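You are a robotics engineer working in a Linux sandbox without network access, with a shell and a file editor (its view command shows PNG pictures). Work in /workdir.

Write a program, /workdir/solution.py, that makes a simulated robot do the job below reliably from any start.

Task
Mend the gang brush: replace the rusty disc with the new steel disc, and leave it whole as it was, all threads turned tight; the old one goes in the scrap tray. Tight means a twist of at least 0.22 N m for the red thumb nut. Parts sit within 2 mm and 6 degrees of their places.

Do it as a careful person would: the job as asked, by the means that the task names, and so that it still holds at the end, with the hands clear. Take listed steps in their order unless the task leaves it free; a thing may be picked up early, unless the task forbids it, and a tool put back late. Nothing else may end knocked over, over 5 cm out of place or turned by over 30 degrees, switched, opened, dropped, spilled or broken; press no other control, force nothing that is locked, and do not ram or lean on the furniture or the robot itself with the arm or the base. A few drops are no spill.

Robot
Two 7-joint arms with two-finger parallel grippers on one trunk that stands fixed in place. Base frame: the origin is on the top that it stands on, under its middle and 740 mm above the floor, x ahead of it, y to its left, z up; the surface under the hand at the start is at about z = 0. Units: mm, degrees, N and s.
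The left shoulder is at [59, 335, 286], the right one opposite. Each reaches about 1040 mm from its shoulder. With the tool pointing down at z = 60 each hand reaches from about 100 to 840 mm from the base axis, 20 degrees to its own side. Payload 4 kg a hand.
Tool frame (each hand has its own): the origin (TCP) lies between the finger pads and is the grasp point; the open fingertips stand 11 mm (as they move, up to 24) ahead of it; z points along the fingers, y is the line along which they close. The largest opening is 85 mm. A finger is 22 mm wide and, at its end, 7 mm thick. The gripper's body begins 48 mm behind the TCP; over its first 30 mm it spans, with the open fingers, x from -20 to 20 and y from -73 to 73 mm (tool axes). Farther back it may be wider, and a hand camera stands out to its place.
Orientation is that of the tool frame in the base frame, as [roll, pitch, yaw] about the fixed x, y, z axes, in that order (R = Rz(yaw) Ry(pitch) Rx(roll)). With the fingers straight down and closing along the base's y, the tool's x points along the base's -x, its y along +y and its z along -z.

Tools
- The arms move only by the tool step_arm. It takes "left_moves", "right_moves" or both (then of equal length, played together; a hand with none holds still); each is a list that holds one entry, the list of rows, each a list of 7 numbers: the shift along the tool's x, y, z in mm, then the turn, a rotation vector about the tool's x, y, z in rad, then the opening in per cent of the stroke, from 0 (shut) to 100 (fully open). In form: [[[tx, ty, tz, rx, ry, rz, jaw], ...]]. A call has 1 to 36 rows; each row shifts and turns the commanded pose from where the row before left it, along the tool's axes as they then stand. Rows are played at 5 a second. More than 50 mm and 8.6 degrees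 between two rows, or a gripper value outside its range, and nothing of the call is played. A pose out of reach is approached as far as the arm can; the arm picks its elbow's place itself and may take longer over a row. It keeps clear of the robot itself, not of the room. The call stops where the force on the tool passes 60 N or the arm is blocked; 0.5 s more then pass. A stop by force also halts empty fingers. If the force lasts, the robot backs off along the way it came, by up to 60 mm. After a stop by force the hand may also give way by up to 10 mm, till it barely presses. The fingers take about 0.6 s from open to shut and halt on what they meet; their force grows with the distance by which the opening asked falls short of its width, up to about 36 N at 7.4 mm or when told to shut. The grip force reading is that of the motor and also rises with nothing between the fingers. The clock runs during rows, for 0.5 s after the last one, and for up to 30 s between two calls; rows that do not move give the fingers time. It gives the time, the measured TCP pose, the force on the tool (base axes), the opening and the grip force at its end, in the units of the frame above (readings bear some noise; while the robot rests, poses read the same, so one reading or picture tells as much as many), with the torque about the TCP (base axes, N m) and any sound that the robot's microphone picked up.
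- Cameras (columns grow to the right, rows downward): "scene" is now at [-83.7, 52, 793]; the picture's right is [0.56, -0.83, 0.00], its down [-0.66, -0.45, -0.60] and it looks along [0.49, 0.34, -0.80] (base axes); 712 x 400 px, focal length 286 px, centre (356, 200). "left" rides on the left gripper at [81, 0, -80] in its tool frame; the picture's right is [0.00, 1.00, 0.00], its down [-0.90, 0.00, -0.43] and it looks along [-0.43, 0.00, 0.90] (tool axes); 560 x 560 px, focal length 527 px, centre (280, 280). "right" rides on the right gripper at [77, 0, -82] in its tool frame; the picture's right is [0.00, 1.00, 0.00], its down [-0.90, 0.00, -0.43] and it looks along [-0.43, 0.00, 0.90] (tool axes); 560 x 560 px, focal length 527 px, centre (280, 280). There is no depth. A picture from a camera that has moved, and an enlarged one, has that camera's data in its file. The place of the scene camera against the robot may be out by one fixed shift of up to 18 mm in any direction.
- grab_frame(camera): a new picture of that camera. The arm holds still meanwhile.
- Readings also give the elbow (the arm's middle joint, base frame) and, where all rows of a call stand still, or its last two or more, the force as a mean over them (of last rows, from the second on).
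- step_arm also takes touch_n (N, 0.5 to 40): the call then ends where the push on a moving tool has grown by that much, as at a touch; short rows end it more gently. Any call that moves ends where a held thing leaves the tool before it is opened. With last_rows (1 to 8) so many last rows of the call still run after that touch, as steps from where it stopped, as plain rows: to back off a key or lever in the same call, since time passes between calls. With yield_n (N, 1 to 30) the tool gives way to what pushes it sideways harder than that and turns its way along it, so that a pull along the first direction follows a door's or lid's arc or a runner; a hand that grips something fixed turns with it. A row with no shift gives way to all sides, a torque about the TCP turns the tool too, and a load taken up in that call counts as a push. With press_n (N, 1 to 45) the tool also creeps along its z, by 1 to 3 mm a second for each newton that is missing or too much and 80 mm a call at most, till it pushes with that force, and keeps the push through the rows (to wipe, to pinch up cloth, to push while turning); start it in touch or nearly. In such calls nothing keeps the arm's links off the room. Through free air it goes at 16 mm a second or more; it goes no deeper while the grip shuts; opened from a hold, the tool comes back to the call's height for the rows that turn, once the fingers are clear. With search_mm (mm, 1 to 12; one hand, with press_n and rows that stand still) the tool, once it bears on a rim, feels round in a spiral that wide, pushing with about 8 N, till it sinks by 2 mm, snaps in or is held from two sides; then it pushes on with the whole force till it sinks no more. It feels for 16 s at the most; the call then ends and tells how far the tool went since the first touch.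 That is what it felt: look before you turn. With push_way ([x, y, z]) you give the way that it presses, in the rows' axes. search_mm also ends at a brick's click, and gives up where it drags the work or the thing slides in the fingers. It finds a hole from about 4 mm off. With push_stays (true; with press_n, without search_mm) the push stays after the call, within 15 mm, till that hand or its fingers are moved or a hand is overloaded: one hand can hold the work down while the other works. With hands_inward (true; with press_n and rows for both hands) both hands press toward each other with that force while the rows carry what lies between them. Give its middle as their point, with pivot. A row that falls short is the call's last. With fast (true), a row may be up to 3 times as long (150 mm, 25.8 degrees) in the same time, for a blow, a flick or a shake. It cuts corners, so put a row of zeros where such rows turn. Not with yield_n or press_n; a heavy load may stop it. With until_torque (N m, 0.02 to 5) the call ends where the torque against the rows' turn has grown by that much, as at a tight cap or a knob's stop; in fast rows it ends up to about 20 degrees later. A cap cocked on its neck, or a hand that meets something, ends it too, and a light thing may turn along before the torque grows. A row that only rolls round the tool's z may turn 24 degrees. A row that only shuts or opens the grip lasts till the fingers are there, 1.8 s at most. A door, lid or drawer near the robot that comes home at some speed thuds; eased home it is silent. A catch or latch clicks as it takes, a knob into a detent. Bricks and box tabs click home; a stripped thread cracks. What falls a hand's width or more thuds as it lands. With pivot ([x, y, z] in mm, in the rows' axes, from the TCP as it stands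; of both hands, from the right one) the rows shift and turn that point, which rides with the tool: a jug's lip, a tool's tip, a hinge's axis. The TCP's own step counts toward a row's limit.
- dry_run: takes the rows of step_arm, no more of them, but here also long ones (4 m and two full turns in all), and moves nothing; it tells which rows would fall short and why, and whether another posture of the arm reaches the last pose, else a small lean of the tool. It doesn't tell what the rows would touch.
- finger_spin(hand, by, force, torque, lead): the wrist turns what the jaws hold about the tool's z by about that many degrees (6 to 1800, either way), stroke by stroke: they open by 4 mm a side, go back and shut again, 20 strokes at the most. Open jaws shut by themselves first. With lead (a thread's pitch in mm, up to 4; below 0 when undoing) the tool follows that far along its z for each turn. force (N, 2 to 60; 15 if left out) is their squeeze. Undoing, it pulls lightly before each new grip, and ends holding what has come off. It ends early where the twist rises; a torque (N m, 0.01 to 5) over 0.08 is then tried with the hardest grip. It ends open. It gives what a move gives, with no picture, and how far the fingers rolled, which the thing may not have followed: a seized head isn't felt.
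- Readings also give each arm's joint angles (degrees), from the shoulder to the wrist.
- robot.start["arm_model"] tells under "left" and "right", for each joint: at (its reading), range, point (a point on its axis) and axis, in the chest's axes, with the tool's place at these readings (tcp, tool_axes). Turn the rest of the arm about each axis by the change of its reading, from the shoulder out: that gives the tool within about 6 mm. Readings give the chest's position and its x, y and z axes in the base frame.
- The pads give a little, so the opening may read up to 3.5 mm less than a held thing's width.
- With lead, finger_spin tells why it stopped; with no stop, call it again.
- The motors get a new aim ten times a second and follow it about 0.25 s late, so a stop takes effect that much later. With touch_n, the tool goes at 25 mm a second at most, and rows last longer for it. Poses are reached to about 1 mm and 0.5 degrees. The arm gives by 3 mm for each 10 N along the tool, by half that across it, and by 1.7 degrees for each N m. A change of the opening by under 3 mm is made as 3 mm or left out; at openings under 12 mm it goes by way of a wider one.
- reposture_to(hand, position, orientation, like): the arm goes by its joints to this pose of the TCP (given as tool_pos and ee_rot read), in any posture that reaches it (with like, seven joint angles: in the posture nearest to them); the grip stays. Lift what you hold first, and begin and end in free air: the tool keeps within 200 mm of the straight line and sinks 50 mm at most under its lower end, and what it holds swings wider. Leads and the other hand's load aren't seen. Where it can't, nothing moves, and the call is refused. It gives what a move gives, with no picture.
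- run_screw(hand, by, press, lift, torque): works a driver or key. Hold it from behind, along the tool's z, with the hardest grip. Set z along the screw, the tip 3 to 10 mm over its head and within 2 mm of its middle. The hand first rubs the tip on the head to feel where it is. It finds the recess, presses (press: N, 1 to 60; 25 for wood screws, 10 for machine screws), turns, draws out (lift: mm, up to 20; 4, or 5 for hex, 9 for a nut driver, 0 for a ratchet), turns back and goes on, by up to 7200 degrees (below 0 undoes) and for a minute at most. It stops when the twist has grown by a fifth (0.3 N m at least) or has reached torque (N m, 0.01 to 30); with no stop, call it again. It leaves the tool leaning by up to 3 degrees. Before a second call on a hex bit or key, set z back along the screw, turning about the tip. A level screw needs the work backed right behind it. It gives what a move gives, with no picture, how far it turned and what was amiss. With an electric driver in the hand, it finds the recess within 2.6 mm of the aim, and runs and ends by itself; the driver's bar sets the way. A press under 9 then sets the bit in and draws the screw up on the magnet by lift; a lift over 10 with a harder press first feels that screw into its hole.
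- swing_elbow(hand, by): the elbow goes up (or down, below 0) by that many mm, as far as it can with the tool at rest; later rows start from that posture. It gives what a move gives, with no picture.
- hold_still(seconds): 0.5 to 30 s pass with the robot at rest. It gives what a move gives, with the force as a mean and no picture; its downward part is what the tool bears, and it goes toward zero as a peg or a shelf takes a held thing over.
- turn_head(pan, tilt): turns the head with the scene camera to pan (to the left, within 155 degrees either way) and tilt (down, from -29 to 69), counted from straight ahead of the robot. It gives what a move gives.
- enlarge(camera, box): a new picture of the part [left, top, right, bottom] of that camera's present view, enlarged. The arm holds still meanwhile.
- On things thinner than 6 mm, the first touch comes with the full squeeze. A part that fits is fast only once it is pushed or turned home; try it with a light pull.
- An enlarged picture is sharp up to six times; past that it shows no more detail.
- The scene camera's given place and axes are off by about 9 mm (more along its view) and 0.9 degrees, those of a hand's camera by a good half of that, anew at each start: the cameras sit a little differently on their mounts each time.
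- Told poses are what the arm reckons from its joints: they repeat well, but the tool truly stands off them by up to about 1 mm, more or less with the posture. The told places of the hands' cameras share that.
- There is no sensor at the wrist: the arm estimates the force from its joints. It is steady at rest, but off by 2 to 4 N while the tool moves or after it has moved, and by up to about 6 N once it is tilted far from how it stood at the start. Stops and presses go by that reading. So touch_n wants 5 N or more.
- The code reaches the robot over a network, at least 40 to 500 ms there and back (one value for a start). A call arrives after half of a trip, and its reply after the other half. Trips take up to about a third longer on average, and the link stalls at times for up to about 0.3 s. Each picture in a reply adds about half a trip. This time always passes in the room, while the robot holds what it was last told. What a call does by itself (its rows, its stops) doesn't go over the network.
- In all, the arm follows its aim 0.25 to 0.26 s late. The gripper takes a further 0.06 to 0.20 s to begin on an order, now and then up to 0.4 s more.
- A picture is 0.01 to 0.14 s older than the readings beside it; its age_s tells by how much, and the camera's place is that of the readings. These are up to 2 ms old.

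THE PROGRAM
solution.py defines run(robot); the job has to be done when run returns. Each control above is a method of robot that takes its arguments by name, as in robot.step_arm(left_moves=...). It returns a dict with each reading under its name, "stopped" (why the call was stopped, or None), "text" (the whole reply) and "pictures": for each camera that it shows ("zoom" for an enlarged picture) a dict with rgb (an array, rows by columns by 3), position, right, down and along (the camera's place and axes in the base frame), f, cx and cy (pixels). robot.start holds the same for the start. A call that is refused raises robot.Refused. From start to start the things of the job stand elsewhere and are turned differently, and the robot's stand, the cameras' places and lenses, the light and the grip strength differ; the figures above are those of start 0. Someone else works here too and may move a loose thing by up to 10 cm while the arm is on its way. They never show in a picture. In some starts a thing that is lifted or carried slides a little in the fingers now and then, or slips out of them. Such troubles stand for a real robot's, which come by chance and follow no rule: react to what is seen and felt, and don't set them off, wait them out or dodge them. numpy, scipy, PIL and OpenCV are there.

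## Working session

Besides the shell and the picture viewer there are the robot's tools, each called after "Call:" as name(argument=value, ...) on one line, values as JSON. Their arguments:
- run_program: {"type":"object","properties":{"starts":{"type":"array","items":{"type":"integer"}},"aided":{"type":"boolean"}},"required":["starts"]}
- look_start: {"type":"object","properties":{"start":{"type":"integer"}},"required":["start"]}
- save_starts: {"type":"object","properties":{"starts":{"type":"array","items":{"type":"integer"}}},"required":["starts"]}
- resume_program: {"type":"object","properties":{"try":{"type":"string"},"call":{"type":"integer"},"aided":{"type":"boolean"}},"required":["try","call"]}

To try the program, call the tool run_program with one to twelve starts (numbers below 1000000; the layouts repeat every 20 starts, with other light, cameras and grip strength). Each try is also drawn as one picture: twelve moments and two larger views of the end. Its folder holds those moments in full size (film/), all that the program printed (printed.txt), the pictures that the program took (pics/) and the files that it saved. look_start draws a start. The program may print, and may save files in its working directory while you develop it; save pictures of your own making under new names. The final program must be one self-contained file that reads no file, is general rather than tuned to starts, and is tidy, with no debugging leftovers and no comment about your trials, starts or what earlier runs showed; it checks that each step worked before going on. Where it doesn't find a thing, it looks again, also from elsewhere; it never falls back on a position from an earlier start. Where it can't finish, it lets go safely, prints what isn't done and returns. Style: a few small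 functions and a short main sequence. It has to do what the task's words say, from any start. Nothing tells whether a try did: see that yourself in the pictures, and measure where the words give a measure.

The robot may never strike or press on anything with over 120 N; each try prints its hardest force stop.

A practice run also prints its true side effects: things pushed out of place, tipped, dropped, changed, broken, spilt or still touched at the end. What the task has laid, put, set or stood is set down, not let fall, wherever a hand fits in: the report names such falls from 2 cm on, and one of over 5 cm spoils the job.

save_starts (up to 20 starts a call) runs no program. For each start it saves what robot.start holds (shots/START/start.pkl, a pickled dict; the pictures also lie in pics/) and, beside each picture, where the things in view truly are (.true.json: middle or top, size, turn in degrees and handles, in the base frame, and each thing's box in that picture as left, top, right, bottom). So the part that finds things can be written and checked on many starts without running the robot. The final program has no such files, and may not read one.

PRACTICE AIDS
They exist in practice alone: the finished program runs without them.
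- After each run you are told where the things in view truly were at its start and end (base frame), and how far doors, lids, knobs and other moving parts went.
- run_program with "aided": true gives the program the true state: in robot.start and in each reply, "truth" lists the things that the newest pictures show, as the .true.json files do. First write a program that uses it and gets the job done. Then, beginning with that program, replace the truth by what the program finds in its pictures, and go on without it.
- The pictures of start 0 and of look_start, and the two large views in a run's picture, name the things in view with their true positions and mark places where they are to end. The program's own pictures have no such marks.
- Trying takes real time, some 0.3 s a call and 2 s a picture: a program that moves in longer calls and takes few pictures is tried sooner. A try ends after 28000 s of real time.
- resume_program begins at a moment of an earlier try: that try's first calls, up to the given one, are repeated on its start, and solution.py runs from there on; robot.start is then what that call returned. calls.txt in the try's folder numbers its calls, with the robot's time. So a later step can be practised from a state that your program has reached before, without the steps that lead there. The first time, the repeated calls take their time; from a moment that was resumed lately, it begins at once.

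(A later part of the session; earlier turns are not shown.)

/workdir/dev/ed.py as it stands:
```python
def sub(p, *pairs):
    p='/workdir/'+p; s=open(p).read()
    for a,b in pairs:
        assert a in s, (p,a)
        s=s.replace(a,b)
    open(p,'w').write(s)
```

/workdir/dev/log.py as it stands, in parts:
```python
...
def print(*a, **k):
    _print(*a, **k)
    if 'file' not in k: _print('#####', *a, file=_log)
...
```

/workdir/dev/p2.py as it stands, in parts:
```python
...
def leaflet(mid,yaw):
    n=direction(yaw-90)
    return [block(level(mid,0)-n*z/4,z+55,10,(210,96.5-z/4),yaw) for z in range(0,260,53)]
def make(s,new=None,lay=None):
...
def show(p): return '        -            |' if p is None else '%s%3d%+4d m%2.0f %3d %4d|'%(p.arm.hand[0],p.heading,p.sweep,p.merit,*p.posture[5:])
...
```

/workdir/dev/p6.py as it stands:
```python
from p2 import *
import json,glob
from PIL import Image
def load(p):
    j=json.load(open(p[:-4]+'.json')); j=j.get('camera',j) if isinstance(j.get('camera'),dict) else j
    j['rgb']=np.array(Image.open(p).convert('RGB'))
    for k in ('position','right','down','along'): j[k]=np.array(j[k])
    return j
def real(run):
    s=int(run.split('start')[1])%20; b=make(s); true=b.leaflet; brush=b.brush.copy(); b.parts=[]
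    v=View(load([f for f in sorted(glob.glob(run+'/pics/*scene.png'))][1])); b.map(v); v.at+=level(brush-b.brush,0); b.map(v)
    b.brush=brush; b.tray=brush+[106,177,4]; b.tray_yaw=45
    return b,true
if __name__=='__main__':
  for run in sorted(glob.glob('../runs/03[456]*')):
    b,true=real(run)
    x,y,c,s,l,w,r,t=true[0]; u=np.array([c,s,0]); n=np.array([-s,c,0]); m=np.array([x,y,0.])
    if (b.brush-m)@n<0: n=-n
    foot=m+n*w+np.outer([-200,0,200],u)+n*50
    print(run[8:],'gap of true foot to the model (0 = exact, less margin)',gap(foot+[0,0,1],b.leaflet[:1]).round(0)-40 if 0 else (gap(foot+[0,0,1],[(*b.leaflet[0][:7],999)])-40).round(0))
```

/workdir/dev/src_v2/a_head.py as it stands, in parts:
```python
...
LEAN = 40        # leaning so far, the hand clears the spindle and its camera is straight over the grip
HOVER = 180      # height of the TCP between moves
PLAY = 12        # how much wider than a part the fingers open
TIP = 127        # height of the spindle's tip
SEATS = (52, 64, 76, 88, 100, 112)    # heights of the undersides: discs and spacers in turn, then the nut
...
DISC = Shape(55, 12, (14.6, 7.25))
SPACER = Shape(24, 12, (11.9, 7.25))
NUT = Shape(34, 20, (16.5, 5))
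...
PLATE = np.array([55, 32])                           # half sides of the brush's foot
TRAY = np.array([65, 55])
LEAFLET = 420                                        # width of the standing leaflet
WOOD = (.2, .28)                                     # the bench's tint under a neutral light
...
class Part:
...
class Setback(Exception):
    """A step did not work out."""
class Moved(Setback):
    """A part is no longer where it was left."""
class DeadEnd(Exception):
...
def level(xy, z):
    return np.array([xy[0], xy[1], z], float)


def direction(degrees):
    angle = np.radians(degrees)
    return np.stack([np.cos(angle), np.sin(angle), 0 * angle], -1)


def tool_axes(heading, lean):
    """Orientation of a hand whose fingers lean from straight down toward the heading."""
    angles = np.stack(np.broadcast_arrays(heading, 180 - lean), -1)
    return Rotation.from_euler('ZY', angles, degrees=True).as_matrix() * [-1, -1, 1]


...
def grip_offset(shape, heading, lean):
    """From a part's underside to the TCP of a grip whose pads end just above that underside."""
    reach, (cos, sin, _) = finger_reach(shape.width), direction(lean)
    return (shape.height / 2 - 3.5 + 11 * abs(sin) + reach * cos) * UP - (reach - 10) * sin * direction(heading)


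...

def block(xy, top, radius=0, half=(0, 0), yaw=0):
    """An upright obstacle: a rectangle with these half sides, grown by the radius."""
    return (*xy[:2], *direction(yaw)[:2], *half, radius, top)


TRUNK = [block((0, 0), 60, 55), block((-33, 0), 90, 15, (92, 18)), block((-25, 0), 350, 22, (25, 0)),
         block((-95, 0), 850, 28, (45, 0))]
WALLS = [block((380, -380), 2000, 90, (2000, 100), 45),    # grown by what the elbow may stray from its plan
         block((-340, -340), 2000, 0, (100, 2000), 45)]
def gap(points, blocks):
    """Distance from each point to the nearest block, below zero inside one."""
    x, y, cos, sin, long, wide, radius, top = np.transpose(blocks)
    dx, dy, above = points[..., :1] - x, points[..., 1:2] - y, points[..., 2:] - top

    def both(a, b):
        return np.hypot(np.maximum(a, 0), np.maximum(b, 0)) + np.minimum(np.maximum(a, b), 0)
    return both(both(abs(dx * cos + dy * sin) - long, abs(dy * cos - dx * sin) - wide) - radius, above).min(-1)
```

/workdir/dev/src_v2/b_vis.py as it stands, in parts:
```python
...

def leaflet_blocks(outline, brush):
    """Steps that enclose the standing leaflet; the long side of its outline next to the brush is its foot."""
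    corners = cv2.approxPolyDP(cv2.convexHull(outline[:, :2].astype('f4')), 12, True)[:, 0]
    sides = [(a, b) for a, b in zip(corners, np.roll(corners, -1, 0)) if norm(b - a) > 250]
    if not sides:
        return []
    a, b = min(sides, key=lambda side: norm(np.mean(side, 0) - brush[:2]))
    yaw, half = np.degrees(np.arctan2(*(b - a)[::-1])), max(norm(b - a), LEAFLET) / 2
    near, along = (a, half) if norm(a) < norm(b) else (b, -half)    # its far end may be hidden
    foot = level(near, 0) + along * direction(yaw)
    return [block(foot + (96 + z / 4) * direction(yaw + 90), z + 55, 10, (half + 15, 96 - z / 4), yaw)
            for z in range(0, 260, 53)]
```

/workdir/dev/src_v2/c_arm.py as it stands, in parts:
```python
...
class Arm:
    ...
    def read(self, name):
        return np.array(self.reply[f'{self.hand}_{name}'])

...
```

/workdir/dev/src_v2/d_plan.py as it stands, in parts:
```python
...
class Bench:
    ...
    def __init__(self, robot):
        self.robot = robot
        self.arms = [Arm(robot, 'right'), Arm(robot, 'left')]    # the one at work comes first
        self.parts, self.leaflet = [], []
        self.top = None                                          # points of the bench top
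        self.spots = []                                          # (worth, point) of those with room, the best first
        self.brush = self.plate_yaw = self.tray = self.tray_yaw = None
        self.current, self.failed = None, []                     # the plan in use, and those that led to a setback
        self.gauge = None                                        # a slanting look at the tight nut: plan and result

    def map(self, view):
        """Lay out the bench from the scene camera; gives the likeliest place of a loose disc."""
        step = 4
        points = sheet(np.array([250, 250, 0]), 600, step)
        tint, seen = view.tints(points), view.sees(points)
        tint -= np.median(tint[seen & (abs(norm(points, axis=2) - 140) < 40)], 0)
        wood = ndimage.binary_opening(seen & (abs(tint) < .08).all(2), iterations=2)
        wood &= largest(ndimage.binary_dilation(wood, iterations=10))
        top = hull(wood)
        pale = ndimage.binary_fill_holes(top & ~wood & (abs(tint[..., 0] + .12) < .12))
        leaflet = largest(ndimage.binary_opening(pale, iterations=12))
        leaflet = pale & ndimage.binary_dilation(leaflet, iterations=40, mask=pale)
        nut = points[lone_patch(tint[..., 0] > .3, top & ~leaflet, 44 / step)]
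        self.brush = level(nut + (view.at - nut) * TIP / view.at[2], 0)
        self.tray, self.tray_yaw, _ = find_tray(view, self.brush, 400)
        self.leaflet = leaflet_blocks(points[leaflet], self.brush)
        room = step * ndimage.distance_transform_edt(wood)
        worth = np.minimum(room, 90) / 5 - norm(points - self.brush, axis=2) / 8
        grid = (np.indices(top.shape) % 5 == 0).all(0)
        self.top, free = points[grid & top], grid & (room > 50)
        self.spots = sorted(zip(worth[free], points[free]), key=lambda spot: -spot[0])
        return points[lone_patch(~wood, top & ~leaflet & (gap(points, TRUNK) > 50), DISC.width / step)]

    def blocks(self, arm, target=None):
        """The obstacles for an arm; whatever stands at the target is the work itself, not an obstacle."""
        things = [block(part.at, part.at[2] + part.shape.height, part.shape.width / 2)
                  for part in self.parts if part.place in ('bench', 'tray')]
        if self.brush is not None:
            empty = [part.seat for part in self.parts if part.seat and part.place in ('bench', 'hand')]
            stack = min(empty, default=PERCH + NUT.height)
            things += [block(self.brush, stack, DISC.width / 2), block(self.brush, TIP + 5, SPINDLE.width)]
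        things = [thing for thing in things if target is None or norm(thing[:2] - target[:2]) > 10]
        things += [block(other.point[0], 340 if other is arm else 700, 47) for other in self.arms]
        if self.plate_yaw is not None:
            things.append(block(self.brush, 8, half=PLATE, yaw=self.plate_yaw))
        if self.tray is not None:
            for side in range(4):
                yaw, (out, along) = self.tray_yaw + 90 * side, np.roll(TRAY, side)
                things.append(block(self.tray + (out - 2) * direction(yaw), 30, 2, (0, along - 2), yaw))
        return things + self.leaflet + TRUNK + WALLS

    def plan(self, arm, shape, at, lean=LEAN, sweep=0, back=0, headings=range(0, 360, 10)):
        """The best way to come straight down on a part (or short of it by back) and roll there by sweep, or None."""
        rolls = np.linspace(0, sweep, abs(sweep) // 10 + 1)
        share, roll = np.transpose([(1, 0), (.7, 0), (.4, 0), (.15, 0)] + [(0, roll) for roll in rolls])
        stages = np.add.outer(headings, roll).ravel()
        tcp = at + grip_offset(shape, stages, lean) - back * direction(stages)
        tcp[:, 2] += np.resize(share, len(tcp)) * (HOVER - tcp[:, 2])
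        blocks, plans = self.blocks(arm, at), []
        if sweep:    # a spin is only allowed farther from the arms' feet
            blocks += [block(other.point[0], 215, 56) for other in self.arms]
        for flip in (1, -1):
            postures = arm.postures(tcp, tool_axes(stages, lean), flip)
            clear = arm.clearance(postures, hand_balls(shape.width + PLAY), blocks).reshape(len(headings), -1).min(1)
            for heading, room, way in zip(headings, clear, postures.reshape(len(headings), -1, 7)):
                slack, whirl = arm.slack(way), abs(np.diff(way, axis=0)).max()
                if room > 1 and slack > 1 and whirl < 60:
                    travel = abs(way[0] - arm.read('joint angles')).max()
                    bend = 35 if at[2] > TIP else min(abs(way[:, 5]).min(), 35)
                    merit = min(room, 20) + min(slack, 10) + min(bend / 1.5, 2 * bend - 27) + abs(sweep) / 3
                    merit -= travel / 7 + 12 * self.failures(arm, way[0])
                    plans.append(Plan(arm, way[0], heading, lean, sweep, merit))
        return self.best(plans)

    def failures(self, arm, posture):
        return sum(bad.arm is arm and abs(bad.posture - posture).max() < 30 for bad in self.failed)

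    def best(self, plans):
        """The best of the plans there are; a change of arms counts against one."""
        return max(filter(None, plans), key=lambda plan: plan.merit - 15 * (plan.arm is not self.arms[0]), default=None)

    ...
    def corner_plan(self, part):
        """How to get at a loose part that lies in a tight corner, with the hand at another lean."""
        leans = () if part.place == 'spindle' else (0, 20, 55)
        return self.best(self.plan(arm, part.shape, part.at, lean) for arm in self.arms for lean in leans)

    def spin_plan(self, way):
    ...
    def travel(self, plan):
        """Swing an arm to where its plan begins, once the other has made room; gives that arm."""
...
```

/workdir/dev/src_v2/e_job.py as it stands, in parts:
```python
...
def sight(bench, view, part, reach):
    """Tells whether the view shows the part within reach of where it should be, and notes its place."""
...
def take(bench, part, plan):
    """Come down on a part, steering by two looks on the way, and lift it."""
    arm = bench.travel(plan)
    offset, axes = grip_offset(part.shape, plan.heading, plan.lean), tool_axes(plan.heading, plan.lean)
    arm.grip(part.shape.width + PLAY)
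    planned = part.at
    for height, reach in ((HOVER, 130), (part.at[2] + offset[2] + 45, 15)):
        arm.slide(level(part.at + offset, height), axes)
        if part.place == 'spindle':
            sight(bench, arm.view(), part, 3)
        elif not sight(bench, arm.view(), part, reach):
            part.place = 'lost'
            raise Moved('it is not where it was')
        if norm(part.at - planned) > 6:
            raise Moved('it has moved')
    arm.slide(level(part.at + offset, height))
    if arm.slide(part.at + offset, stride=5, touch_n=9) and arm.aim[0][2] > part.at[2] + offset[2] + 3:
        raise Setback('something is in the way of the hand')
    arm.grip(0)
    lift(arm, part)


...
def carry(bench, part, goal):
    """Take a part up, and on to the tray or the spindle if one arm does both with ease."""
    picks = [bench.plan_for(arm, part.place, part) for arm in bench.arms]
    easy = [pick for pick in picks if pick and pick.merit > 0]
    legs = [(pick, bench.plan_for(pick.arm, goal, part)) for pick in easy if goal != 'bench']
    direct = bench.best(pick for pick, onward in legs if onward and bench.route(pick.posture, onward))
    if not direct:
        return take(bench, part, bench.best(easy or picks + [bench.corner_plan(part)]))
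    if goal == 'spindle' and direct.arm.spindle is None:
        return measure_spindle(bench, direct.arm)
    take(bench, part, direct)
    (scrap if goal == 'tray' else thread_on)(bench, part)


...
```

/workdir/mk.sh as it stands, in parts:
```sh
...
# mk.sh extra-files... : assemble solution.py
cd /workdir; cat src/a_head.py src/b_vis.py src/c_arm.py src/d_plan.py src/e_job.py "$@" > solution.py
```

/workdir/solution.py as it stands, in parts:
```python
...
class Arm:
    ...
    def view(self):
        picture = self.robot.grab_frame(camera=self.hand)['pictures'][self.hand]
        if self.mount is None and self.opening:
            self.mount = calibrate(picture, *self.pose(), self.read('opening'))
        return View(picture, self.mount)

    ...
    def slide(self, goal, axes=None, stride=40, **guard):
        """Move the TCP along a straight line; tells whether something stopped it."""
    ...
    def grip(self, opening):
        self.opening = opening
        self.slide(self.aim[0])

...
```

```bash
cd /workdir/dev; cat > e3.py <<'E'
from ed import sub
sub('src/a_head.py',
 ('''def block(xy, top, radius=0, half=(0, 0), yaw=0):
    """An upright obstacle: a rectangle with these half sides, grown by the radius."""
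    return (*xy[:2], *direction(yaw)[:2], *half, radius, top)
''','''def block(xy, top, radius=0, half=(0, 0), yaw=0, taper=0):
    """An obstacle: a rectangle with these half sides, grown by the radius; with a taper it narrows to a ridge."""
    return (*xy[:2], *direction(yaw)[:2], *half, radius, top, taper)
'''),
 ('''    x, y, cos, sin, long, wide, radius, top = np.transpose(blocks)
    dx, dy, above = points[..., :1] - x, points[..., 1:2] - y, points[..., 2:] - top
''','''    x, y, cos, sin, long, wide, radius, top, taper = np.transpose(blocks)
    dx, dy, z = points[..., :1] - x, points[..., 1:2] - y, points[..., 2:]
    along, across = abs(dx * cos + dy * sin) - long, (abs(dy * cos - dx * sin) - wide + taper * z) / np.hypot(1, taper)
'''),
 ("    return both(both(abs(dx * cos + dy * sin) - long, abs(dy * cos - dx * sin) - wide) - radius, above).min(-1)",
  "    return both(both(along, across) - radius, z - top).min(-1)"),
 ("LEAFLET = 420                                        # width of the standing leaflet",
  "LEAFLET = np.array([210, 133])                       # half its width, and how far back its upper edge leans"))
sub('src/b_vis.py',
 ('''def leaflet_blocks(outline, brush):
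    """Steps that enclose the standing leaflet; the long side of its outline next to the brush is its foot."""''',
  '''def find_leaflet(outline, brush):
    """Middle and yaw of the standing leaflet's ridge; the long side of its outline next to the brush is its foot."""'''),
 ('''    if not sides:
        return []
''','''    if not sides:
        return None
'''),
 ("max(norm(b - a), LEAFLET) / 2","max(norm(b - a) / 2, LEAFLET[0])"),
 ('''    foot = level(near, 0) + along * direction(yaw)
    return [block(foot + (96 + z / 4) * direction(yaw + 90), z + 55, 10, (half + 15, 96 - z / 4), yaw)
            for z in range(0, 260, 53)]
''','''    return level(near, 0) + along * direction(yaw) + LEAFLET[1] * direction(yaw + 90), (half, LEAFLET[1]), yaw
'''))
sub('src/d_plan.py',
 ("        self.parts, self.leaflet = [], []\n","        self.parts = []\n"),
 ("self.brush = self.plate_yaw = self.tray = self.tray_yaw = None","self.brush = self.plate_yaw = self.tray = self.tray_yaw = self.leaflet = None"),
 ("self.leaflet = leaflet_blocks(","self.leaflet = find_leaflet("),
 ("    def blocks(self, arm, target=None):","    def blocks(self, arm, target=None, margin=22):"),
 ("        return things + self.leaflet + TRUNK + WALLS","""        if self.leaflet is not None:
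            middle, half, yaw = self.leaflet
            things.append(block(middle, 2 * LEAFLET[1] + margin, margin, half, yaw, .5))
        return things + TRUNK + WALLS"""),
 ("back=0, headings=range(0, 360, 10)):","back=0, headings=range(0, 360, 10), margin=22):"),
 ("self.blocks(arm, at), []","self.blocks(arm, at, margin), []"))
E
python3 e3.py; cd ..; sh mk.sh; cd dev
python3 - <<'E'
s=open('p2.py').read()
s=s.replace("""    n=direction(yaw-90)
    return [block(level(mid,0)-n*z/4,z+55,10,(210,96.5-z/4),yaw) for z in range(0,260,53)]""","""    n=direction(yaw-90)
    return level(mid,0)-n*36.5,(210,133),yaw""")
open('p2.py','w').write(s)
E
cat > p8.py <<'E'
from p6 import *
from multiprocessing import Pool
import sys,pickle
RUNS={11:'036_start171',6:'036_start166',5:'036_start165',0:'036_start160',3:'036_start163',14:'035_start154',12:'034_start132',15:'034_start135'}
LEANS=(-40,-30,-20,-10,0,10,20,30,40,48,55,62,70)
def cells(s,shape):
    b,true=real('../runs/'+RUNS[s])
    P=Part('x',shape,'grey',SEATS[-1] if shape==NUT else 88,'bench'); b.parts=[P]
    mid,_,yaw=true
    solid=[block(b.brush,99,12)]+[block(a.point[0],99,45) for a in b.arms]+TRUNK[:2]+[block(b.tray,99,0,TRAY,45),block(mid+36.5*direction(yaw-90),99,0,(210,96.5),yaw)]
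    for y in np.arange(60,-321,-20):
        for x in np.arange(-260,181,20):
            at=b.brush+[x,y,0]
            if gap(at+[0,0,1],solid)<shape.width/2+2: yield b,P,'#'; continue
            if abs(at[1]-at[0])/2**.5>255 or gap(at,WALLS)<-90: yield b,P,' '; continue
            if gap(at,[block(b.brush,99,half=PLATE,yaw=45)])<0: at[2]=8
            P.at=at; yield b,P,None
def one(a):
    s,shape=a; out=[]
    for b,P,c in cells(s,shape):
        if c is None:
            if any(b.plan(a,shape,P.at) for a in b.arms): c='.'
            else: c=[l for l in LEANS if any(b.plan(a,shape,P.at,l,headings=range(0,360,5),margin=4) for a in b.arms)]
        out.append(c)
    return out
if __name__=='__main__':
  S=[int(x) for x in sys.argv[1].split(',')]
  jobs=[(s,sh) for sh in (SPACER,DISC) for s in S]
  R=Pool(2).map(one,jobs); pickle.dump(R,open('p8.pkl','wb'))
  ch=lambda c: c if isinstance(c,str) else 'X' if not c else str(min(len(c),9))
  for k in (0,len(S)):
    for j in range(20): print('  |'.join(' '.join(ch(c) for c in r[j*23:j*23+23]) for r in R[k:k+len(S)]))
    print([r.count([]) for r in R[k:k+len(S)]])
  L=[c for r in R for c in r if isinstance(c,list) and c]; print(len(L))
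  while L:
    l=max(LEANS,key=lambda l:sum(l in c for c in L)); print(l,sum(l in c for c in L)); L=[c for c in L if l not in c]
E
time python3 p8.py 11,6,5
```

```text
      1 # # # 1 . . . . . . . . . . . . . . .  |      . # # # # # # X . . 4 . . . . . . . . .  |      . . . . . . X # X X X X . . . . . . . .
    1 # # # # # X . . . 2 . . X . . . . . . .  |    . . # # # # # # X 2 X . . X . . . . . . .  |    . . . . . . . . . 3 X X 3 X . . . . . . .
  . 1 # # # # # X . 4 X X # X . . . . . . . .  |  . . . 1 # # # # # X X X # X . . . . . . . .  |  . . . . . . . . . . X X # X . . . . . . . .
. . 1 # # # # # X 4 X X # # # 3 7 . . . . . .  |. . . . . 1 # # # X X X # # # 8 5 . . . . 9 9  |. . . . . . . . . . 3 4 # # # . . . . . . . .
. . 1 # # # # # X 2 X 1 X # X 2 . . . . . . .  |. . . . . . . . . 1 X X X # X X . . . 9 9 # #  |. . . . . . . . . . . . X # X . . . . . . . .
. . . 1 # # # 6 . . . X . . 2 . . . . . . . 9  |. . . . . . . . . . 5 X . 1 X 9 9 9 9 # # # #  |. . . . . . . . . . . X 1 . . . . . . . . . .
. . . . . . . . . . . . . . . . . . . . . 9 #  |. . . . . . . . . . . 6 6 X 3 9 9 4 # # # # #  |. . . . . . . . . . . 6 . . . . . . . . . . .
. . . . . . . . . . . . . . . . . . . 9 9 5 #  |. . . . . . . . . . 9 9 7 6 7 X # # # # # # #  |. . . . . . . . . . . . . . . . . . . . . . .
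. . . . . . . . . . . . . . . . . . 9 9 7 # #  |. . . . . . . . . 9 9 9 9 2 # # # # # # # # #  |. . . . . . . . . . . . . . . . . . . . . 9 9
. . . . . . . . . . . . . . . . . 9 9 6 # # #  |. . . . . . . . . . 9 7 # # # # # # # # # # #  |. . . . . . . . . . . . . . . . . . . . . 9 #
. . . . . . . . . . . . . . . . . 9 7 # # # #  |. . . . . . . . . . 9 # # # # # # # # # # # #  |. . . . . . 8 X 4 . . . . . . . . . . . 9 # #
. . . . . . . . . . . . . . . . 9 7 # # # # #  |. . . . . . . . . . 9 7 # # # # # # # # # # #  |. . X X X X # # # # X . . . . . . . . 9 # # #
. . . . . . . . . . . . . . . 9 6 # # # # # #  |. . . . . . . . . . 9 9 # # # # # # # # # # #  |# # # # # # # # # # # # . . . . . . 9 # # # #
. . . . . . . . . . . . . . 9 6 # # # # # # #  |. . . . . . . . 9 8 8 9 X # # # # # # # # # #  |# # # # # # # # # # # # . . . . . 9 # # # # #
. . . . . . . . . . . . . 9 9 # # # # # # # #  |. . . # # # . . 9 9 9 9 8 # # # # # # # # # #  |# # # # # # # # # # # # 5 . . 9 9 # # # # # #
. . 4 . . . . . . . . . . 9 # # # # # # # # #  |# # # # # # # # . 9 9 . 8 7 # # # # # # # # #  |# # # # # # # # # # # # 5 . 9 9 # # # # # # #
4 # # # . . . . . . . . . 9 # # # # # # # # #  |# # # # # # # # # . 9 9 . 8 X # # # # # # # X  |1 3 X X X # # # # # X 8 9 9 4 # # # # # # # #
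# # # # # # # . . . . . . . 9 # # # # # # # #  |# # # # # # # # # . . 9 . . 7 # # # # # X X    |. . . . . . X # 3 . 9 7 7 # # # # # # # # # #
# # # # # # # . . . . . . . . 8 # # # # # # #  |# # # # # # # # # . . . . . 6 2 # # # X X      |. . . . . . . . . . 9 7 7 # # # # # # # # # #
# # # # # # # . . . . . . . . . 7 # # # # # #  |# # # # # # # # . 9 . . . . . 6 X X X X        |. . . . . . . . . . . . . 9 # # # # # # # # #
[14, 31, 25]
      # # # # # 5 . . . . . . . . . . . . . .  |      6 # # # # # # # X X . . . . . . . . . .  |      . . . . . 1 # # # # X X . . . . . . . .
    # # # # # # # . . 4 1 # . . . . . . . . .  |    . . # # # # # # # X X # . . . . . . . . .  |    . . . . . . . . X X X # 4 . . . . . . . .
  . # # # # # # # X X X # # # . . . . . . . .  |  . . . # # # # # # # X # # # . . . . . . . .  |  . . . . . . . . . X X # # # . . . . . . . .
. . # # # # # # # X X # # # # # 7 . . . . . .  |. . . . # # # # # # X # # # # # . . . . 9 9 #  |. . . . . . . . . . . # # # # # . . . . . . .
. . # # # # # # # X X X # # # 2 8 . . . . . 9  |. . . . . 4 # # # X X 2 # # # X 4 9 9 9 # # #  |. . . . . . . . . . . . # # # 3 . . . . . . .
. . . # # # # # . . . . . # 2 4 . . . . . 9 #  |. . . . . . . . . . 3 3 . # X X 4 3 # # # # #  |. . . . . . . . . . . 1 . # . . . . . . . . .
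. . . . . # . . . . . . . . 8 . . . . . 9 # #  |. . . . . . . . . . . 8 6 1 1 X # # # # # # #  |. . . . . . . . . . . 2 . . . . . . . . . . .
. . . . . . . . . . . . . . . . . . . 9 # # #  |. . . . . . . . . . 9 9 7 3 # # # # # # # # #  |. . . . . . . . . . . . . . . . . . . . . . .
. . . . . . . . . . . . . . . . . . 9 # # # #  |. . . . . . . . . 9 9 7 # # # # # # # # # # #  |. . . . . . . . . . . . . . . . . . . . . 9 #
. . . . . . . . . . . . . . . . . 9 7 # # # #  |. . . . . . . . . 9 8 # # # # # # # # # # # #  |. . . . . . . . 7 . . . . . . . . . . . . # #
. . . . . . . . . . . . . . . . 9 9 # # # # #  |. . . . . . . . . 9 8 # # # # # # # # # # # #  |. . . . . . # # # # . . . . . . . . . . # # #
. . . . . . . . . . . . . . . 9 9 # # # # # #  |. . . . . . . . . . 8 # # # # # # # # # # # #  |# # # # # # # # # # # # . . . . . . . # # # #
. . . . . . . . . . . . . . 9 9 # # # # # # #  |. . . . . . . . 9 9 9 4 # # # # # # # # # # #  |# # # # # # # # # # # # # . . . . . # # # # #
. . . . . . . . . . . . . . 9 # # # # # # # #  |. . . 5 # . . . 9 7 7 7 # # # # # # # # # # #  |# # # # # # # # # # # # # . . . . # # # # # #
. . . . . . . . . . . . . . # # # # # # # # #  |2 # # # # # # . 9 7 7 5 1 # # # # # # # # # #  |# # # # # # # # # # # # # 9 9 # # # # # # # #
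. # # # . . . . . . . . . # # # # # # # # # #  |# # # # # # # # # 8 9 7 9 # # # # # # # # # #  |# # # # # # # # # # # # # 9 # # # # # # # # #
# # # # # # . . . . . . 9 # # # # # # # # # #  |# # # # # # # # # 3 9 9 9 8 # # # # # # # # #  |# # # # # # # # # # # # 6 # # # # # # # # # #
# # # # # # # . . . . . . . # # # # # # # # #  |# # # # # # # # # 5 . 9 . . # # # # # # # #    |4 3 4 . 4 # # # # # 8 7 # # # # # # # # # # #
# # # # # # # # . . . . . . . # # # # # # # #  |# # # # # # # # # . 8 . . . 7 # # # # # X      |. . . . . . . 6 . . 7 7 # # # # # # # # # # #
# # # # # # # # . . . . . . . 8 # # # # # # #  |# # # # # # # # # 9 8 . . . . # # # X X        |. . . . . . . . . . . 9 . # # # # # # # # # #
[8, 15, 7]
247
-20 191
-40 22
55 12
-30 9
10 7
30 2
70 2
-10 1
40 1
real	2m45.856s
user	5m3.957s
sys	0m2.011s
```

```bash
cd /workdir/dev; cat > e4.py <<'E'
from ed import sub
sub('src/a_head.py',
 ("TIP = 127 ","BERTH = 28       # how far the arms keep off the leaflet\nTIP = 127 "))
sub('src/d_plan.py',
 ("target=None, margin=22):","target=None, berth=BERTH):"),
 ("2 * LEAFLET[1] + margin, margin, half","2 * LEAFLET[1] + berth, berth, half"),
 ("headings=range(0, 360, 10), margin=22):","headings=range(0, 360, 10), berth=BERTH):"),
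 ("self.blocks(arm, at, margin), []","self.blocks(arm, at, berth), []"),
 ('''        """How to get at a loose part that lies in a tight corner, with the hand at another lean."""
        leans = () if part.place == 'spindle' else (0, 20, 55)
        return self.best(self.plan(arm, part.shape, part.at, lean) for arm in self.arms for lean in leans)
''','''        """How to get at a loose part in a tight corner: at another lean or, failing that, with less room to spare."""
        for leans, step, berth in (((0, 20, LEAN, 55), 10, BERTH), (range(-40, 71, 10), 5, 4)):
            plan = self.best(self.plan(arm, part.shape, part.at, lean, headings=range(0, 360, step), berth=berth)
                             for arm in self.arms for lean in leans)
            if plan and self.failures(plan.arm, plan.posture) < 2:
                break
        return plan
'''))
sub('src/e_job.py',
 ('''    """Come down on a part, steering by two looks on the way, and lift it."""
    arm = bench.travel(plan)
    offset, axes = grip_offset(part.shape, plan.heading, plan.lean), tool_axes(plan.heading, plan.lean)
    arm.grip(part.shape.width + PLAY)
    planned = part.at
    for height, reach in ((HOVER, 130), (part.at[2] + offset[2] + 45, 15)):
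        arm.slide(level(part.at + offset, height), axes)
        if part.place == 'spindle':
            sight(bench, arm.view(), part, 3)
        elif not sight(bench, arm.view(), part, reach):
            part.place = 'lost'
            raise Moved('it is not where it was')
''','''    """Come down on a part and lift it; two looks steer the hand, unless its camera leans too low to see the part."""
    arm = bench.travel(plan)
    offset, axes = grip_offset(part.shape, plan.heading, plan.lean), tool_axes(plan.heading, plan.lean)
    arm.grip(part.shape.width + PLAY)
    planned = part.at
    for height, reach in ((HOVER, 130), (part.at[2] + offset[2] + 45, 15)):
        arm.slide(level(part.at + offset, height), axes)
        if part.place == 'spindle':
            sight(bench, arm.view(), part, 3)
        elif plan.lean >= 0 and not sight(bench, arm.view(), part, reach):
            part.place = 'lost'
            raise Setback('it is not where it was')
'''),
 ("""        return take(bench, part, bench.best(easy or picks + [bench.corner_plan(part)]))
""","""        pick = bench.best(easy or picks) if easy or part.place == 'spindle' else bench.corner_plan(part)
        return take(bench, part, pick)
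"""))
E
python3 e4.py; cd ..; sh mk.sh; awk 'length>120' solution.py; cd dev; python3 p2.py; cat > p9.py <<'E'
from p6 import *
b,true=real('../runs/036_start171')
b.parts=[Part(n,s,'grey',z,'bench',level(p,0)) for n,s,z,p in (('sp',SPACER,64,(277.6,150.2)),('br',DISC,76,(-12,149)),('sp',SPACER,88,(28,210)),('st',DISC,100,(108,230)),('n',NUT,112,(190,191)))]
t=time.time(); p=b.corner_plan(b.parts[0]); print(show(p),p.lean,time.time()-t)
for lean in range(-40,71,10): print(lean,*[show(b.plan(a,SPACER,b.parts[0].at,lean,headings=range(0,360,5),berth=4)) for a in b.arms])
E
python3 p9.py
```

```text
 0 [255. 354.] off l 20+160 m81  46  -12| on l 90-160 m90  46  -82| sta r 50  +0 m26 -27  107| l270  +0 m30 -66  -21| tray r 80  +0 m13  49   15| l160  +0 m33  86 -153| new         -            | l270  +0 m14 -68  -13| 1.21
 1 [184. 283.] off r320+160 m58  77 -118| on r120-160 m81  77   41| sta r170  +0 m48  89  114| l100  +0 m31 -69   12| tray r120  +0 m29  64   69| l140  +0 m27  73 -155| new r180  +0 m47  82  131| l180  +0 m28 -70  -17| 1.57
 2 [325. 424.] off l 20+160 m86  47    0| on l120-160 m99  47 -100| sta r120  +0 m45  64   75| l110  +0 m46  66 -149| tray         -            | l140  +0 m32  82 -137| new r140  +0 m47  68   89| l140  +0 m29 -68   14| 1.02
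 3 [325. 424.] off l 20+160 m87  47    0| on l110-160 m100  47  -90| sta r110  +0 m44  51   70| l110  +0 m47  66 -149| tray         -            | l140  +0 m33  82 -137| new r 60  +0 m16  49  -26| l180  +0 m45  85 -160| 0.89
 4 [184. 283.] off r320+160 m58  77 -118| on r120-160 m80  77   41| sta r170  +0 m48  89  114| l100  +0 m31 -69   12| tray r120  +0 m29  64   69| l140  +0 m32  73 -155| new r170  +0 m33  77  126| l 80  +0 m27 -74   11| 0.88
 5 [113. 212.] off r150+100 m60  65   65| on r250-100 m64  65  165| sta r190  +0 m49  92  129| l170  +0 m28 -70  -11| tray r140  +0 m34  71   90| l140  +0 m16 -71   15| new r120  +0 m10  24  116| l 10  +0 m30 -70   14| 0.89
 6 [184. 283.] off r320+160 m57  77 -118| on r120-160 m80  77   41| sta r170  +0 m48  89  114| l220  +0 m28 -69  -12| tray r120  +0 m29  64   69| l140  +0 m30  73 -155| new r 90  +0 m-21  -5  -44|         -            | 0.87
 7 [184. 283.] off r320+160 m58  77 -118| on r120-160 m81  77   41| sta r170  +0 m48  89  114| l100  +0 m30 -69   12| tray r120  +0 m30  64   69| l140  +0 m31  73 -155| new r130  +0 m27  32  104| l 10  +0 m24 -70    7| 0.88
 8 [184. 283.] off r320+160 m58  77 -118| on r120-160 m81  77   41| sta r170  +0 m48  89  114| l100  +0 m30 -69   12| tray r120  +0 m30  64   69| l140  +0 m33  73 -155| new r210  +0 m49  90  151| l200  +0 m32 -62  -31| 0.86
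 9 [184. 283.] off r320+160 m57  77 -118| on r120-160 m80  77   41| sta r170  +0 m48  89  114| l100  +0 m30 -69   12| tray r120  +0 m29  64   69| l140  +0 m30  73 -155| new r190  +0 m47  86  132| l180  +0 m23 -67  -17| 0.87
10 [255. 354.] off l 20+160 m81  46  -12| on l 90-160 m90  46  -82| sta r140  +0 m47  71   95| l130  +0 m41  73 -163| tray r 80  +0 m13  49   15| l140  +0 m33  77 -146| new         -            | l280  +0 m25 -69  -12| 0.88
11 [219. 318.] off r340+160 m74  85  -96| on r140-160 m97  85   63| sta r160  +0 m48  87  106| l130  +0 m37  73 -168| tray r100  +0 m25  50   48| l140  +0 m36  75 -150| new r200  +0 m49  92  140| l190  +0 m31 -66  -21| 0.89
12 [396. 495.] off l 30+160 m86  51   -3| on l190-160 m101  51 -163| sta r 90  +0 m40  51   37| l130  +0 m48  76 -144| tray         -            | l140  +0 m33  91 -126| new r150  +0 m48  79   97| l140  +0 m30 -71   12| 0.86
13 [255. 354.] off l 20+160 m80  46  -13| on l100-160 m91  46  -93| sta r110  +0 m44  39   82| l110  +0 m41  68 -159| tray r 80  +0 m13  49   15| l140  +0 m35  77 -146| new         -            | l180  +0 m29  79 -166| 0.87
14 [184. 283.] off r320+160 m57  77 -118| on r120-160 m80  77   41| sta r170  +0 m46  89  114| l220  +0 m29 -69  -12| tray r110  +0 m28  51   63| l140  +0 m32  73 -155| new         -            |         -            | 0.85
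15 [148. 247.] off r280+100 m28  70 -161| on r 20-100 m43  70  -61| sta r180  +0 m48  91  122| l 80  +0 m29 -69   11| tray r130  +0 m33  67   81| l140  +0 m26  72 -159| new r180  +0 m48  72  130| l160  +0 m30 -68  -19| 0.87
16 [255. 354.] off l 20+160 m79  46  -12| on l110-160 m92  46 -102| sta r140  +0 m47  71   95| l120  +0 m41  71 -161| tray r 80  +0 m13  49   15| l140  +0 m33  77 -146| new r140  +0 m45  48  111| l150  +0 m22 -69   -8| 0.85
17 [255. 354.] off l 20+160 m80  46  -12| on l120-160 m93  46 -112| sta r150  +0 m30  84   97| l270  +0 m31 -66  -21| tray r 80  +0 m13  49   15| l140  +0 m35  77 -146| new         -            | l270  +0 m29 -70  -12| 0.87
18 [325. 424.] off l 20+160 m87  47    0| on l130-160 m101  47 -110| sta r110  +0 m45  51   70| l110  +0 m48  66 -149| tray         -            | l110  +0 m30  62 -128| new r130  +0 m47  56   89| l130  +0 m31 -69   15| 0.91
19 [184. 283.] off r320+160 m58  77 -118| on r120-160 m81  77   41| sta r170  +0 m48  89  114| l220  +0 m29 -69  -12| tray r110  +0 m28  51   63| l140  +0 m31  73 -155| new r180  +0 m32  81  127| l180  +0 m 9 -67  -15| 0.90
r135  +0 m35  63   69| 0 1.323314905166626
-40 r160  +0 m29  74   55| l205  +0 m 3  55   34|
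-30 r135  +0 m34  86   49|         -            |
-20 r135  +0 m34  78   53|         -            |
-10 r135  +0 m34  70   60|         -            |
0 r135  +0 m35  63   69| l125  +0 m 1  47 -164|
10 r170  +0 m33  68  114| l100  +0 m19  56 -150|
20 r315  +0 m22 -78   53|         -            |
30 r315  +0 m22 -86   49|         -            |
40 r 20  +0 m17 -41   64| l 20  +0 m-0 -53   34|
50 r345  +0 m17 -76   49| l260  +0 m 8 -60  -21|
60         -            |         -            |
70         -            |         -            |
```

```bash
cd /workdir; p(){ echo "== $1"; n=$(grep -n "$2" runs/036_start$1/log.txt | sed -n "${3}p" | cut -d: -f1); sed -n "$((n-$4)),$((n+$5))p" runs/036_start$1/log.txt | cut -c1-250; }; grep -n '!!\|####' runs/036_start16[1237]/log.txt | cut -c1-100,200-400; p 163 'in the way' 1 8 14; p 167 'fell short' 1 12 8
```

```text
runs/036_start161/log.txt:404:367 776.5 (819) repo r thread_on>travel [118.6 233.5 178.7] F [-1.1 -0ool !!heard: thud
runs/036_start161/log.txt:405:##### spacer: stopped (right hand): the held thing left the tool; the 
runs/036_start161/log.txt:566:##### nut: reposture_to was refused: it found no way there; nothing mo
runs/036_start161/log.txt:745:##### The brush is mended.
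runs/036_start162/log.txt:472:423 839.0 (866) repo l thread_on>travel [363.1 338.6 179.2] F [ 2.3 -1 the tool !!heard: thud
runs/036_start162/log.txt:473:##### steel disc: stopped (left hand): the held thing left the tool; t
runs/036_start162/log.txt:526:##### nut: the fingers do not hold it
runs/036_start162/log.txt:757:##### The brush is mended.
runs/036_start163/log.txt:382:##### new disc: something is in the way of the hand
runs/036_start163/log.txt:389:##### new disc: it has moved
runs/036_start163/log.txt:770:##### The brush is mended.
runs/036_start167/log.txt:250:##### nut: the fingers do not hold it
runs/036_start167/log.txt:251:245 665.5 (617) step r regroup>grip [183.6 282.4 180.4] F [-1.  -0.3 -
runs/036_start167/log.txt:526:##### new disc: it is not where it was
runs/036_start167/log.txt:662:##### steel disc: the fingers do not hold it
runs/036_start167/log.txt:714:630 1340.6 (1285) step r take>lift>rise [272.1 220.7 166.4] F [0.7 0.7ing left the tool !!heard: thud
runs/036_start167/log.txt:715:##### nut: the fingers do not hold it
runs/036_start167/log.txt:767:674 1423.4 (1356) step r stroke [183.4 283.  175.4] F [-0.4 -0.2  0.1] (row 2: the arm would meet the other arm; short by 5.0 mm and 0.0 degrees)
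runs/036_start167/log.txt:768:##### nut: the right hand fell short
runs/036_start167/log.txt:977:##### The brush is mended.
== 163
344 759.6 (787) step l take [295.1 544.2 179.8] F [4.6 0.2 0.6] o 66.8 q [ -23   34   -1   99   21   82 -157]
345 pic left take
      find 55 grey [289.1 544.8  12. ] 130 -> [ 4.3 -3. ] 0.90
346 762.3 (792) step l take [299.5 540.9  69.7] F [3.5 0.3 1.2] o 66.8 q [ -22   47    0  102   22   68 -163]
347 pic left take
      find 55 grey [293.5 541.7  12. ] 15 -> [-0.5  0.3] 0.90
348 763.6 (794) step l take [299.4 540.9  69.6] F [3.5 0.3 1.3] o 66.8 q [ -22   46    0  102   22   68 -163]
349 766.4 (797) step l take [299.4 541.2  31.8] F [4.  1.5 3.7] o 66.8 q [ -18   51    7  102   18   62 -160] STOP stopped in row 10 (left hand): touch
##### new disc: something is in the way of the hand
350 767.8 (798) step l regroup>rise [299.8 541.1 180.9] F [4.9 0.4 0.7] o 66.8 q [ -18   34    7   99   18   82 -154]
351 769.1 (799) repo l take>travel [299.9 540.5 179.9] F [5.3 1.3 0.2] o 66.8 q [ -25   36    1   95   16   86 -161]
352 769.9 (800) step l take>grip [299.9 540.4 179.9] F [5.3 1.3 0.3] o 66.8 q [ -25   36    1   95   16   86 -161]
353 770.7 (800) step l take [299.6 542.2 179.8] F [4.8 0.3 0. ] o 66.8 q [ -25   36    1   95   16   86 -160]
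354 pic left take ('steel di', 281, 488, 6, 0)
      find 55 grey [292.9 542.   12. ] 130 -> [ -9.6 -52.6] 0.77
##### new disc: it has moved
355 772.8 (804) step l regroup>rise [299.6 542.1 179.6] F [4.9 0.3 0.1] o 66.8 q [ -25   36    1   95   16   86 -160]
356 778.9 (811) repo l take>travel [333.7 800.7 169.7] F [ 3.2 -1.2 -0.3] o 66.8 q [ -43   30    1  106   57   37 -118]
357 782.2 (813) repo l take>travel [383.7 770.  172.8] F [ 1.3 -0.1 -0.1] o 66.8 q [-58  24   3 118  98 -12 -76]
358 785.5 (816) repo l take>travel [279.2 492.8 179.5] F [0.7 0.8 1.2] o 66.8 q [-76  18   2 130 138 -60 -32]
359 786.3 (817) step l take>grip [279.5 493.  179.4] F [0.7 0.7 1.2] o 66.8 q [-76  18   2 130 138 -60 -32]
360 787.1 (817) step l take [278.8 493.7 180.7] F [ 0.4 -0.6  2. ] o 66.8 q [-76  18   2 130 138 -61 -32]
361 pic left take
== 167
665 pic right thread_on ('red thum', 184, 283, 142, 0)
      find 34 red [184.5 283.  152.8] 12 -> [-0.4 -0.2] 0.79
666 1407.8 (1345) step r thread_on>lower [188.  275.3 152.4] F [ 2.9 -0.6  0.8] o 33.3 q [ 62  39  -1  95 120 -38 -75] STOP stopped in row 7 (right hand): touch
667 1409.2 (1346) step r thread_on>lower>grip [188.  275.3 152.3] F [ 2.4 -0.9  0.6] o 46.0 q [ 62  39  -1  95 120 -38 -75]
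668 1410.3 (1347) step r thread_on>lower>rise [187.5 275.5 180.3] F [ 2.8 -1.5  0.4] o 46.0 q [ 63  37   1  94 122 -41 -80]
669 pic right thread_on ('red thum', 184, 283, 131, 0)
      find 34 red [184.1 282.3 141. ] 4 -> [0.  0.2] 0.85
670 1416.1 (1352) repo r stroke>travel [408.9 404.8 277.5] F [ 3.1 -0.3  0. ] o 46.0 q [ 71  43   2  74  60  17 -23]
671 1420.1 (1354) repo r stroke>travel [181.3 283.2 180.5] F [ 0.2 -0.6  1.1] o 46.0 q [78 49 -1 54  1 77 31]
672 1421.1 (1355) step r stroke>grip [181.8 283.4 180. ] F [ 0.5 -0.7  0.1] o 46.0 q [78 49 -1 54  1 77 31]
673 1422.1 (1355) step r stroke [183.5 283.2 180.5] F [0.2 0.9 0.6] o 46.0 q [78 49 -1 54  1 77 31]
674 1423.4 (1356) step r stroke [183.4 283.  175.4] F [-0.4 -0.2  0.1] o 46.0 q [78 50 -1 54  1 76 31] !!right hand out of reach, approached as far as the arm can: row 2 (row 2: the arm would meet the other arm; short by 5.0 mm and 0.0 degrees)
##### nut: the right hand fell short
675 1424.3 (1357) step r regroup>rise [183.5 282.7 180.3] F [ 0.2  0.8 -0.9] o 46.0 q [78 49 -1 54  1 77 31]
676 1427.2 (1359) repo r stroke>travel [180.7 283.2 179.8] F [0.2 0.4 1.2] o 46.0 q [79 49  0 54  0 77 11]
677 1429.2 (1360) repo r stroke>travel [182.2 283.2 179.8] F [ 0.6 -0.2  0.4] o 46.0 q [78 49 -1 54  0 77 -9]
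678 1430.2 (1361) step r stroke>grip [182.1 283.2 180. ] F [ 0.5 -0.3  0.3] o 46.0 q [78 49 -1 54  0 77 -9]
679 1431.2 (1361) step r stroke [183.5 283.2 180.1] F [0.3 0.9 0.2] o 46.0 q [78 49 -1 54  0 77 -8]
680 1433.3 (1362) step r stroke [183.1 283.4 150.2] F [-0.3  2.3  1. ] o 46.0 q [78 51 -1 56  1 73 -9]
681 1442.4 (1369) fing r stroke [183.7 283.2 149.8] F [0.4 0.  1.2] o 50.7 q [  90   52   27   58  -22   75 -156] rolled 160.0 2
682 1443.6 (1370) step r stroke>grip [183.7 283.1 149.8] F [0.4 0.  1.2] o 45.5 q [  90   52   27   58  -22   75 -156]
```

```bash
cd /workdir; sed -n 236,275p runs/036_start167/log.txt | cut -c1-330
```

```text
231 634.3 (583) step r stroke>pulls_free>grip [183.7 282.7 150.5] F [0.1 0.7 0.7] o 33.3 q [ 69  53 -23  56  19  74  -9]
232 636.1 (586) step r stroke>pulls_free>rise [183.7 282.5 150.6] F [0.1 0.  0.5] o 33.3 q [ 69  53 -23  56  19  74  -9] STOP stopped in row 5 (right hand): touch
233 637.3 (587) step r stroke>grip [183.7 282.6 150.7] F [0.2 0.4 1.1] o 46.3 q [ 69  53 -23  56  19  74  -9]
234 638.3 (588) step r stroke>rise [183.3 282.3 179.5] F [0.  0.8 0.1] o 46.3 q [ 69  51 -23  53  19  78  -8]
235 641.1 (591) repo r stroke>travel [181.9 282.4 180. ] F [ 0.   1.  -0.6] o 46.3 q [ 78  49  -1  54   1  77 -19]
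236 643.4 (593) repo r stroke>travel [181.5 282.8 180.1] F [-0.7 -1.2 -0.4] o 46.3 q [ 78  49   0  54   0  77 -44]
237 645.6 (595) repo r stroke>travel [181.4 282.9 180.3] F [ 0.2 -0.1  0. ] o 46.3 q [ 79  49   0  54   0  77 -68]
238 647.9 (597) repo r stroke>travel [181.  283.1 179.3] F [-0.1  0.9 -0.6] o 46.3 q [ 79  49   0  54   0  77 -93]
239 650.2 (598) repo r stroke>travel [182.  282.9 179.6] F [-0.1  0.5  0.6] o 46.3 q [  79   49    1   54   -1   77 -118]
240 651.2 (599) step r stroke>grip [182.1 282.9 179.7] F [-0.1  0.6  0.7] o 46.3 q [  79   49    1   54   -1   77 -118]
241 652.2 (600) step r stroke [183.8 283.1 179.9] F [-0.5  0.5 -0.7] o 46.3 q [  79   49    1   54   -1   77 -118]
242 654.2 (602) step r stroke [183.5 283.  150.3] F [0.1 0.2 0.1] o 46.3 q [  79   50    1   57   -1   73 -118]
243 662.9 (614) fing r stroke [183.4 282.8 155.7] F [-0.1 -0.4  0.2] o 33.3 q [ 69  53 -24  56  20  75 -10] rolled -120.0 2 STOP it has come off its thread and is still held
244 664.1 (615) step r stroke>lift>rise [183.6 282.2 179.9] F [-0.9 -0.1 -0.3] o 23.7 q [ 69  52 -24  53  19  78  -9]
##### nut: the fingers do not hold it
245 665.5 (617) step r regroup>grip [183.6 282.4 180.4] F [-1.  -0.3 -0.9] o 45.5 q [ 69  51 -24  53  19  78  -9] !!heard: thud
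246 666.5 (618) step r regroup>rise [183.6 282.4 180.4] F [-0.9 -0.4 -1. ] o 45.5 q [ 69  51 -24  53  19  78  -9]
247 667.8 (619) step r find_again>grip [183.6 282.4 180.4] F [-0.8 -0.4 -0.9] o 67.6 q [ 69  51 -24  53  19  78  -9]
248 670.3 (622) repo r find_again>look_at>travel [185.1 289.4 245.5] F [ 0.3  0.3 -0.5] o 67.6 q [ 69  45 -25  54  20  78  -9]
249 675.0 (626) repo r find_again>look_at>travel [180.9 284.6 245.2] F [ 3.  -1.3  0.1] o 67.6 q [ 84  24   2 108  70   8 -80]
250 676.2 (627) repo r find_again>look_at>travel [179.4 277.1 180.3] F [ 3.1 -0.7  1.1] o 67.6 q [ 84  30   2 108  70   8 -80]
251 pic right find_again>look_at ('red thum', 204, 228, 15, 163)
      find 34 red [183.4 282.8 141. ] 3 -> None -0.00
252 680.2 (631) repo r find_again>search>look_at>travel [167.7 266.  181.4] F [ 3.4 -0.8  0.6] o 67.6 q [ 69  32   2 104 112 -28 -81]
253 682.4 (633) repo r find_again>search>look_at>travel [154.5 243.8 180.8] F [ 2.8 -1.4  0.6] o 67.6 q [ 62  37   1  94 126 -51 -70]
254 683.9 (634) repo r find_again>search>look_at>travel [133.5 191.8 176.6] F [ 1.1 -1.8 -0.4] o 67.6 q [ 59  34  -1 100 128 -53 -61]
255 685.6 (635) repo r find_again>search>look_at>travel [123.3 149.8 171.5] F [ 2.1 -1.7 -0.4] o 67.6 q [ 57  28  -2 115 117 -42 -57]
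256 688.1 (636) repo r find_again>search>look_at>travel [125.6 120.4 168.4] F [ 3.2 -1.7  0.6] o 67.6 q [ 59  20  -4 131  88 -27 -47]
257 690.0 (637) repo r find_again>search>look_at>travel [144.9 131.9 170.4] F [ 3.7 -2.   0.1] o 67.6 q [ 66  19  -1 133  69 -21 -42]
258 691.8 (638) repo r find_again>search>look_at>travel [189.4 184.  179.7] F [ 2.9 -2.6  1.2] o 67.6 q [ 65  23  -4 122  81 -13 -62]
259 pic right find_again>search>look_at
      find 34 red [190. 290.  20.] 170 -> [ 14.6 -64.1] 0.62
260 695.4 (644) repo r find_again>search>look_at>travel [204. 220. 180.] F [ 2.3 -1.6  1.6] o 67.6 q [ 66  26  -2 115  95 -14 -77]
261 pic right find_again>search>look_at
      find 34 red [204.6 225.9  20. ] 10 -> [ 0.  -0.4] 0.71
262 698.0 (646) repo r find_again>look_at>travel [202.3 134.7 180.8] F [ 3.3 -0.8  0.4] o 67.6 q [ 62  19   0 129  78 -19 -55]
263 699.6 (647) repo r find_again>look_at>travel [203.5  48.7 180.1] F [ 3.1 -2.  -0.7] o 67.6 q [ 54  12   4 141  77 -26 -44]
264 pic right find_again>look_at
      find 34 red [204.6 225.5  20. ] 10 -> [0.4 2.6] 0.79
265 702.3 (651) repo r turn_over>take>travel [211.   59.7 263.8] F [ 4.2 -3.  -0.5] o 67.6 q [ 53   0   3 141  78 -25 -44]
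```

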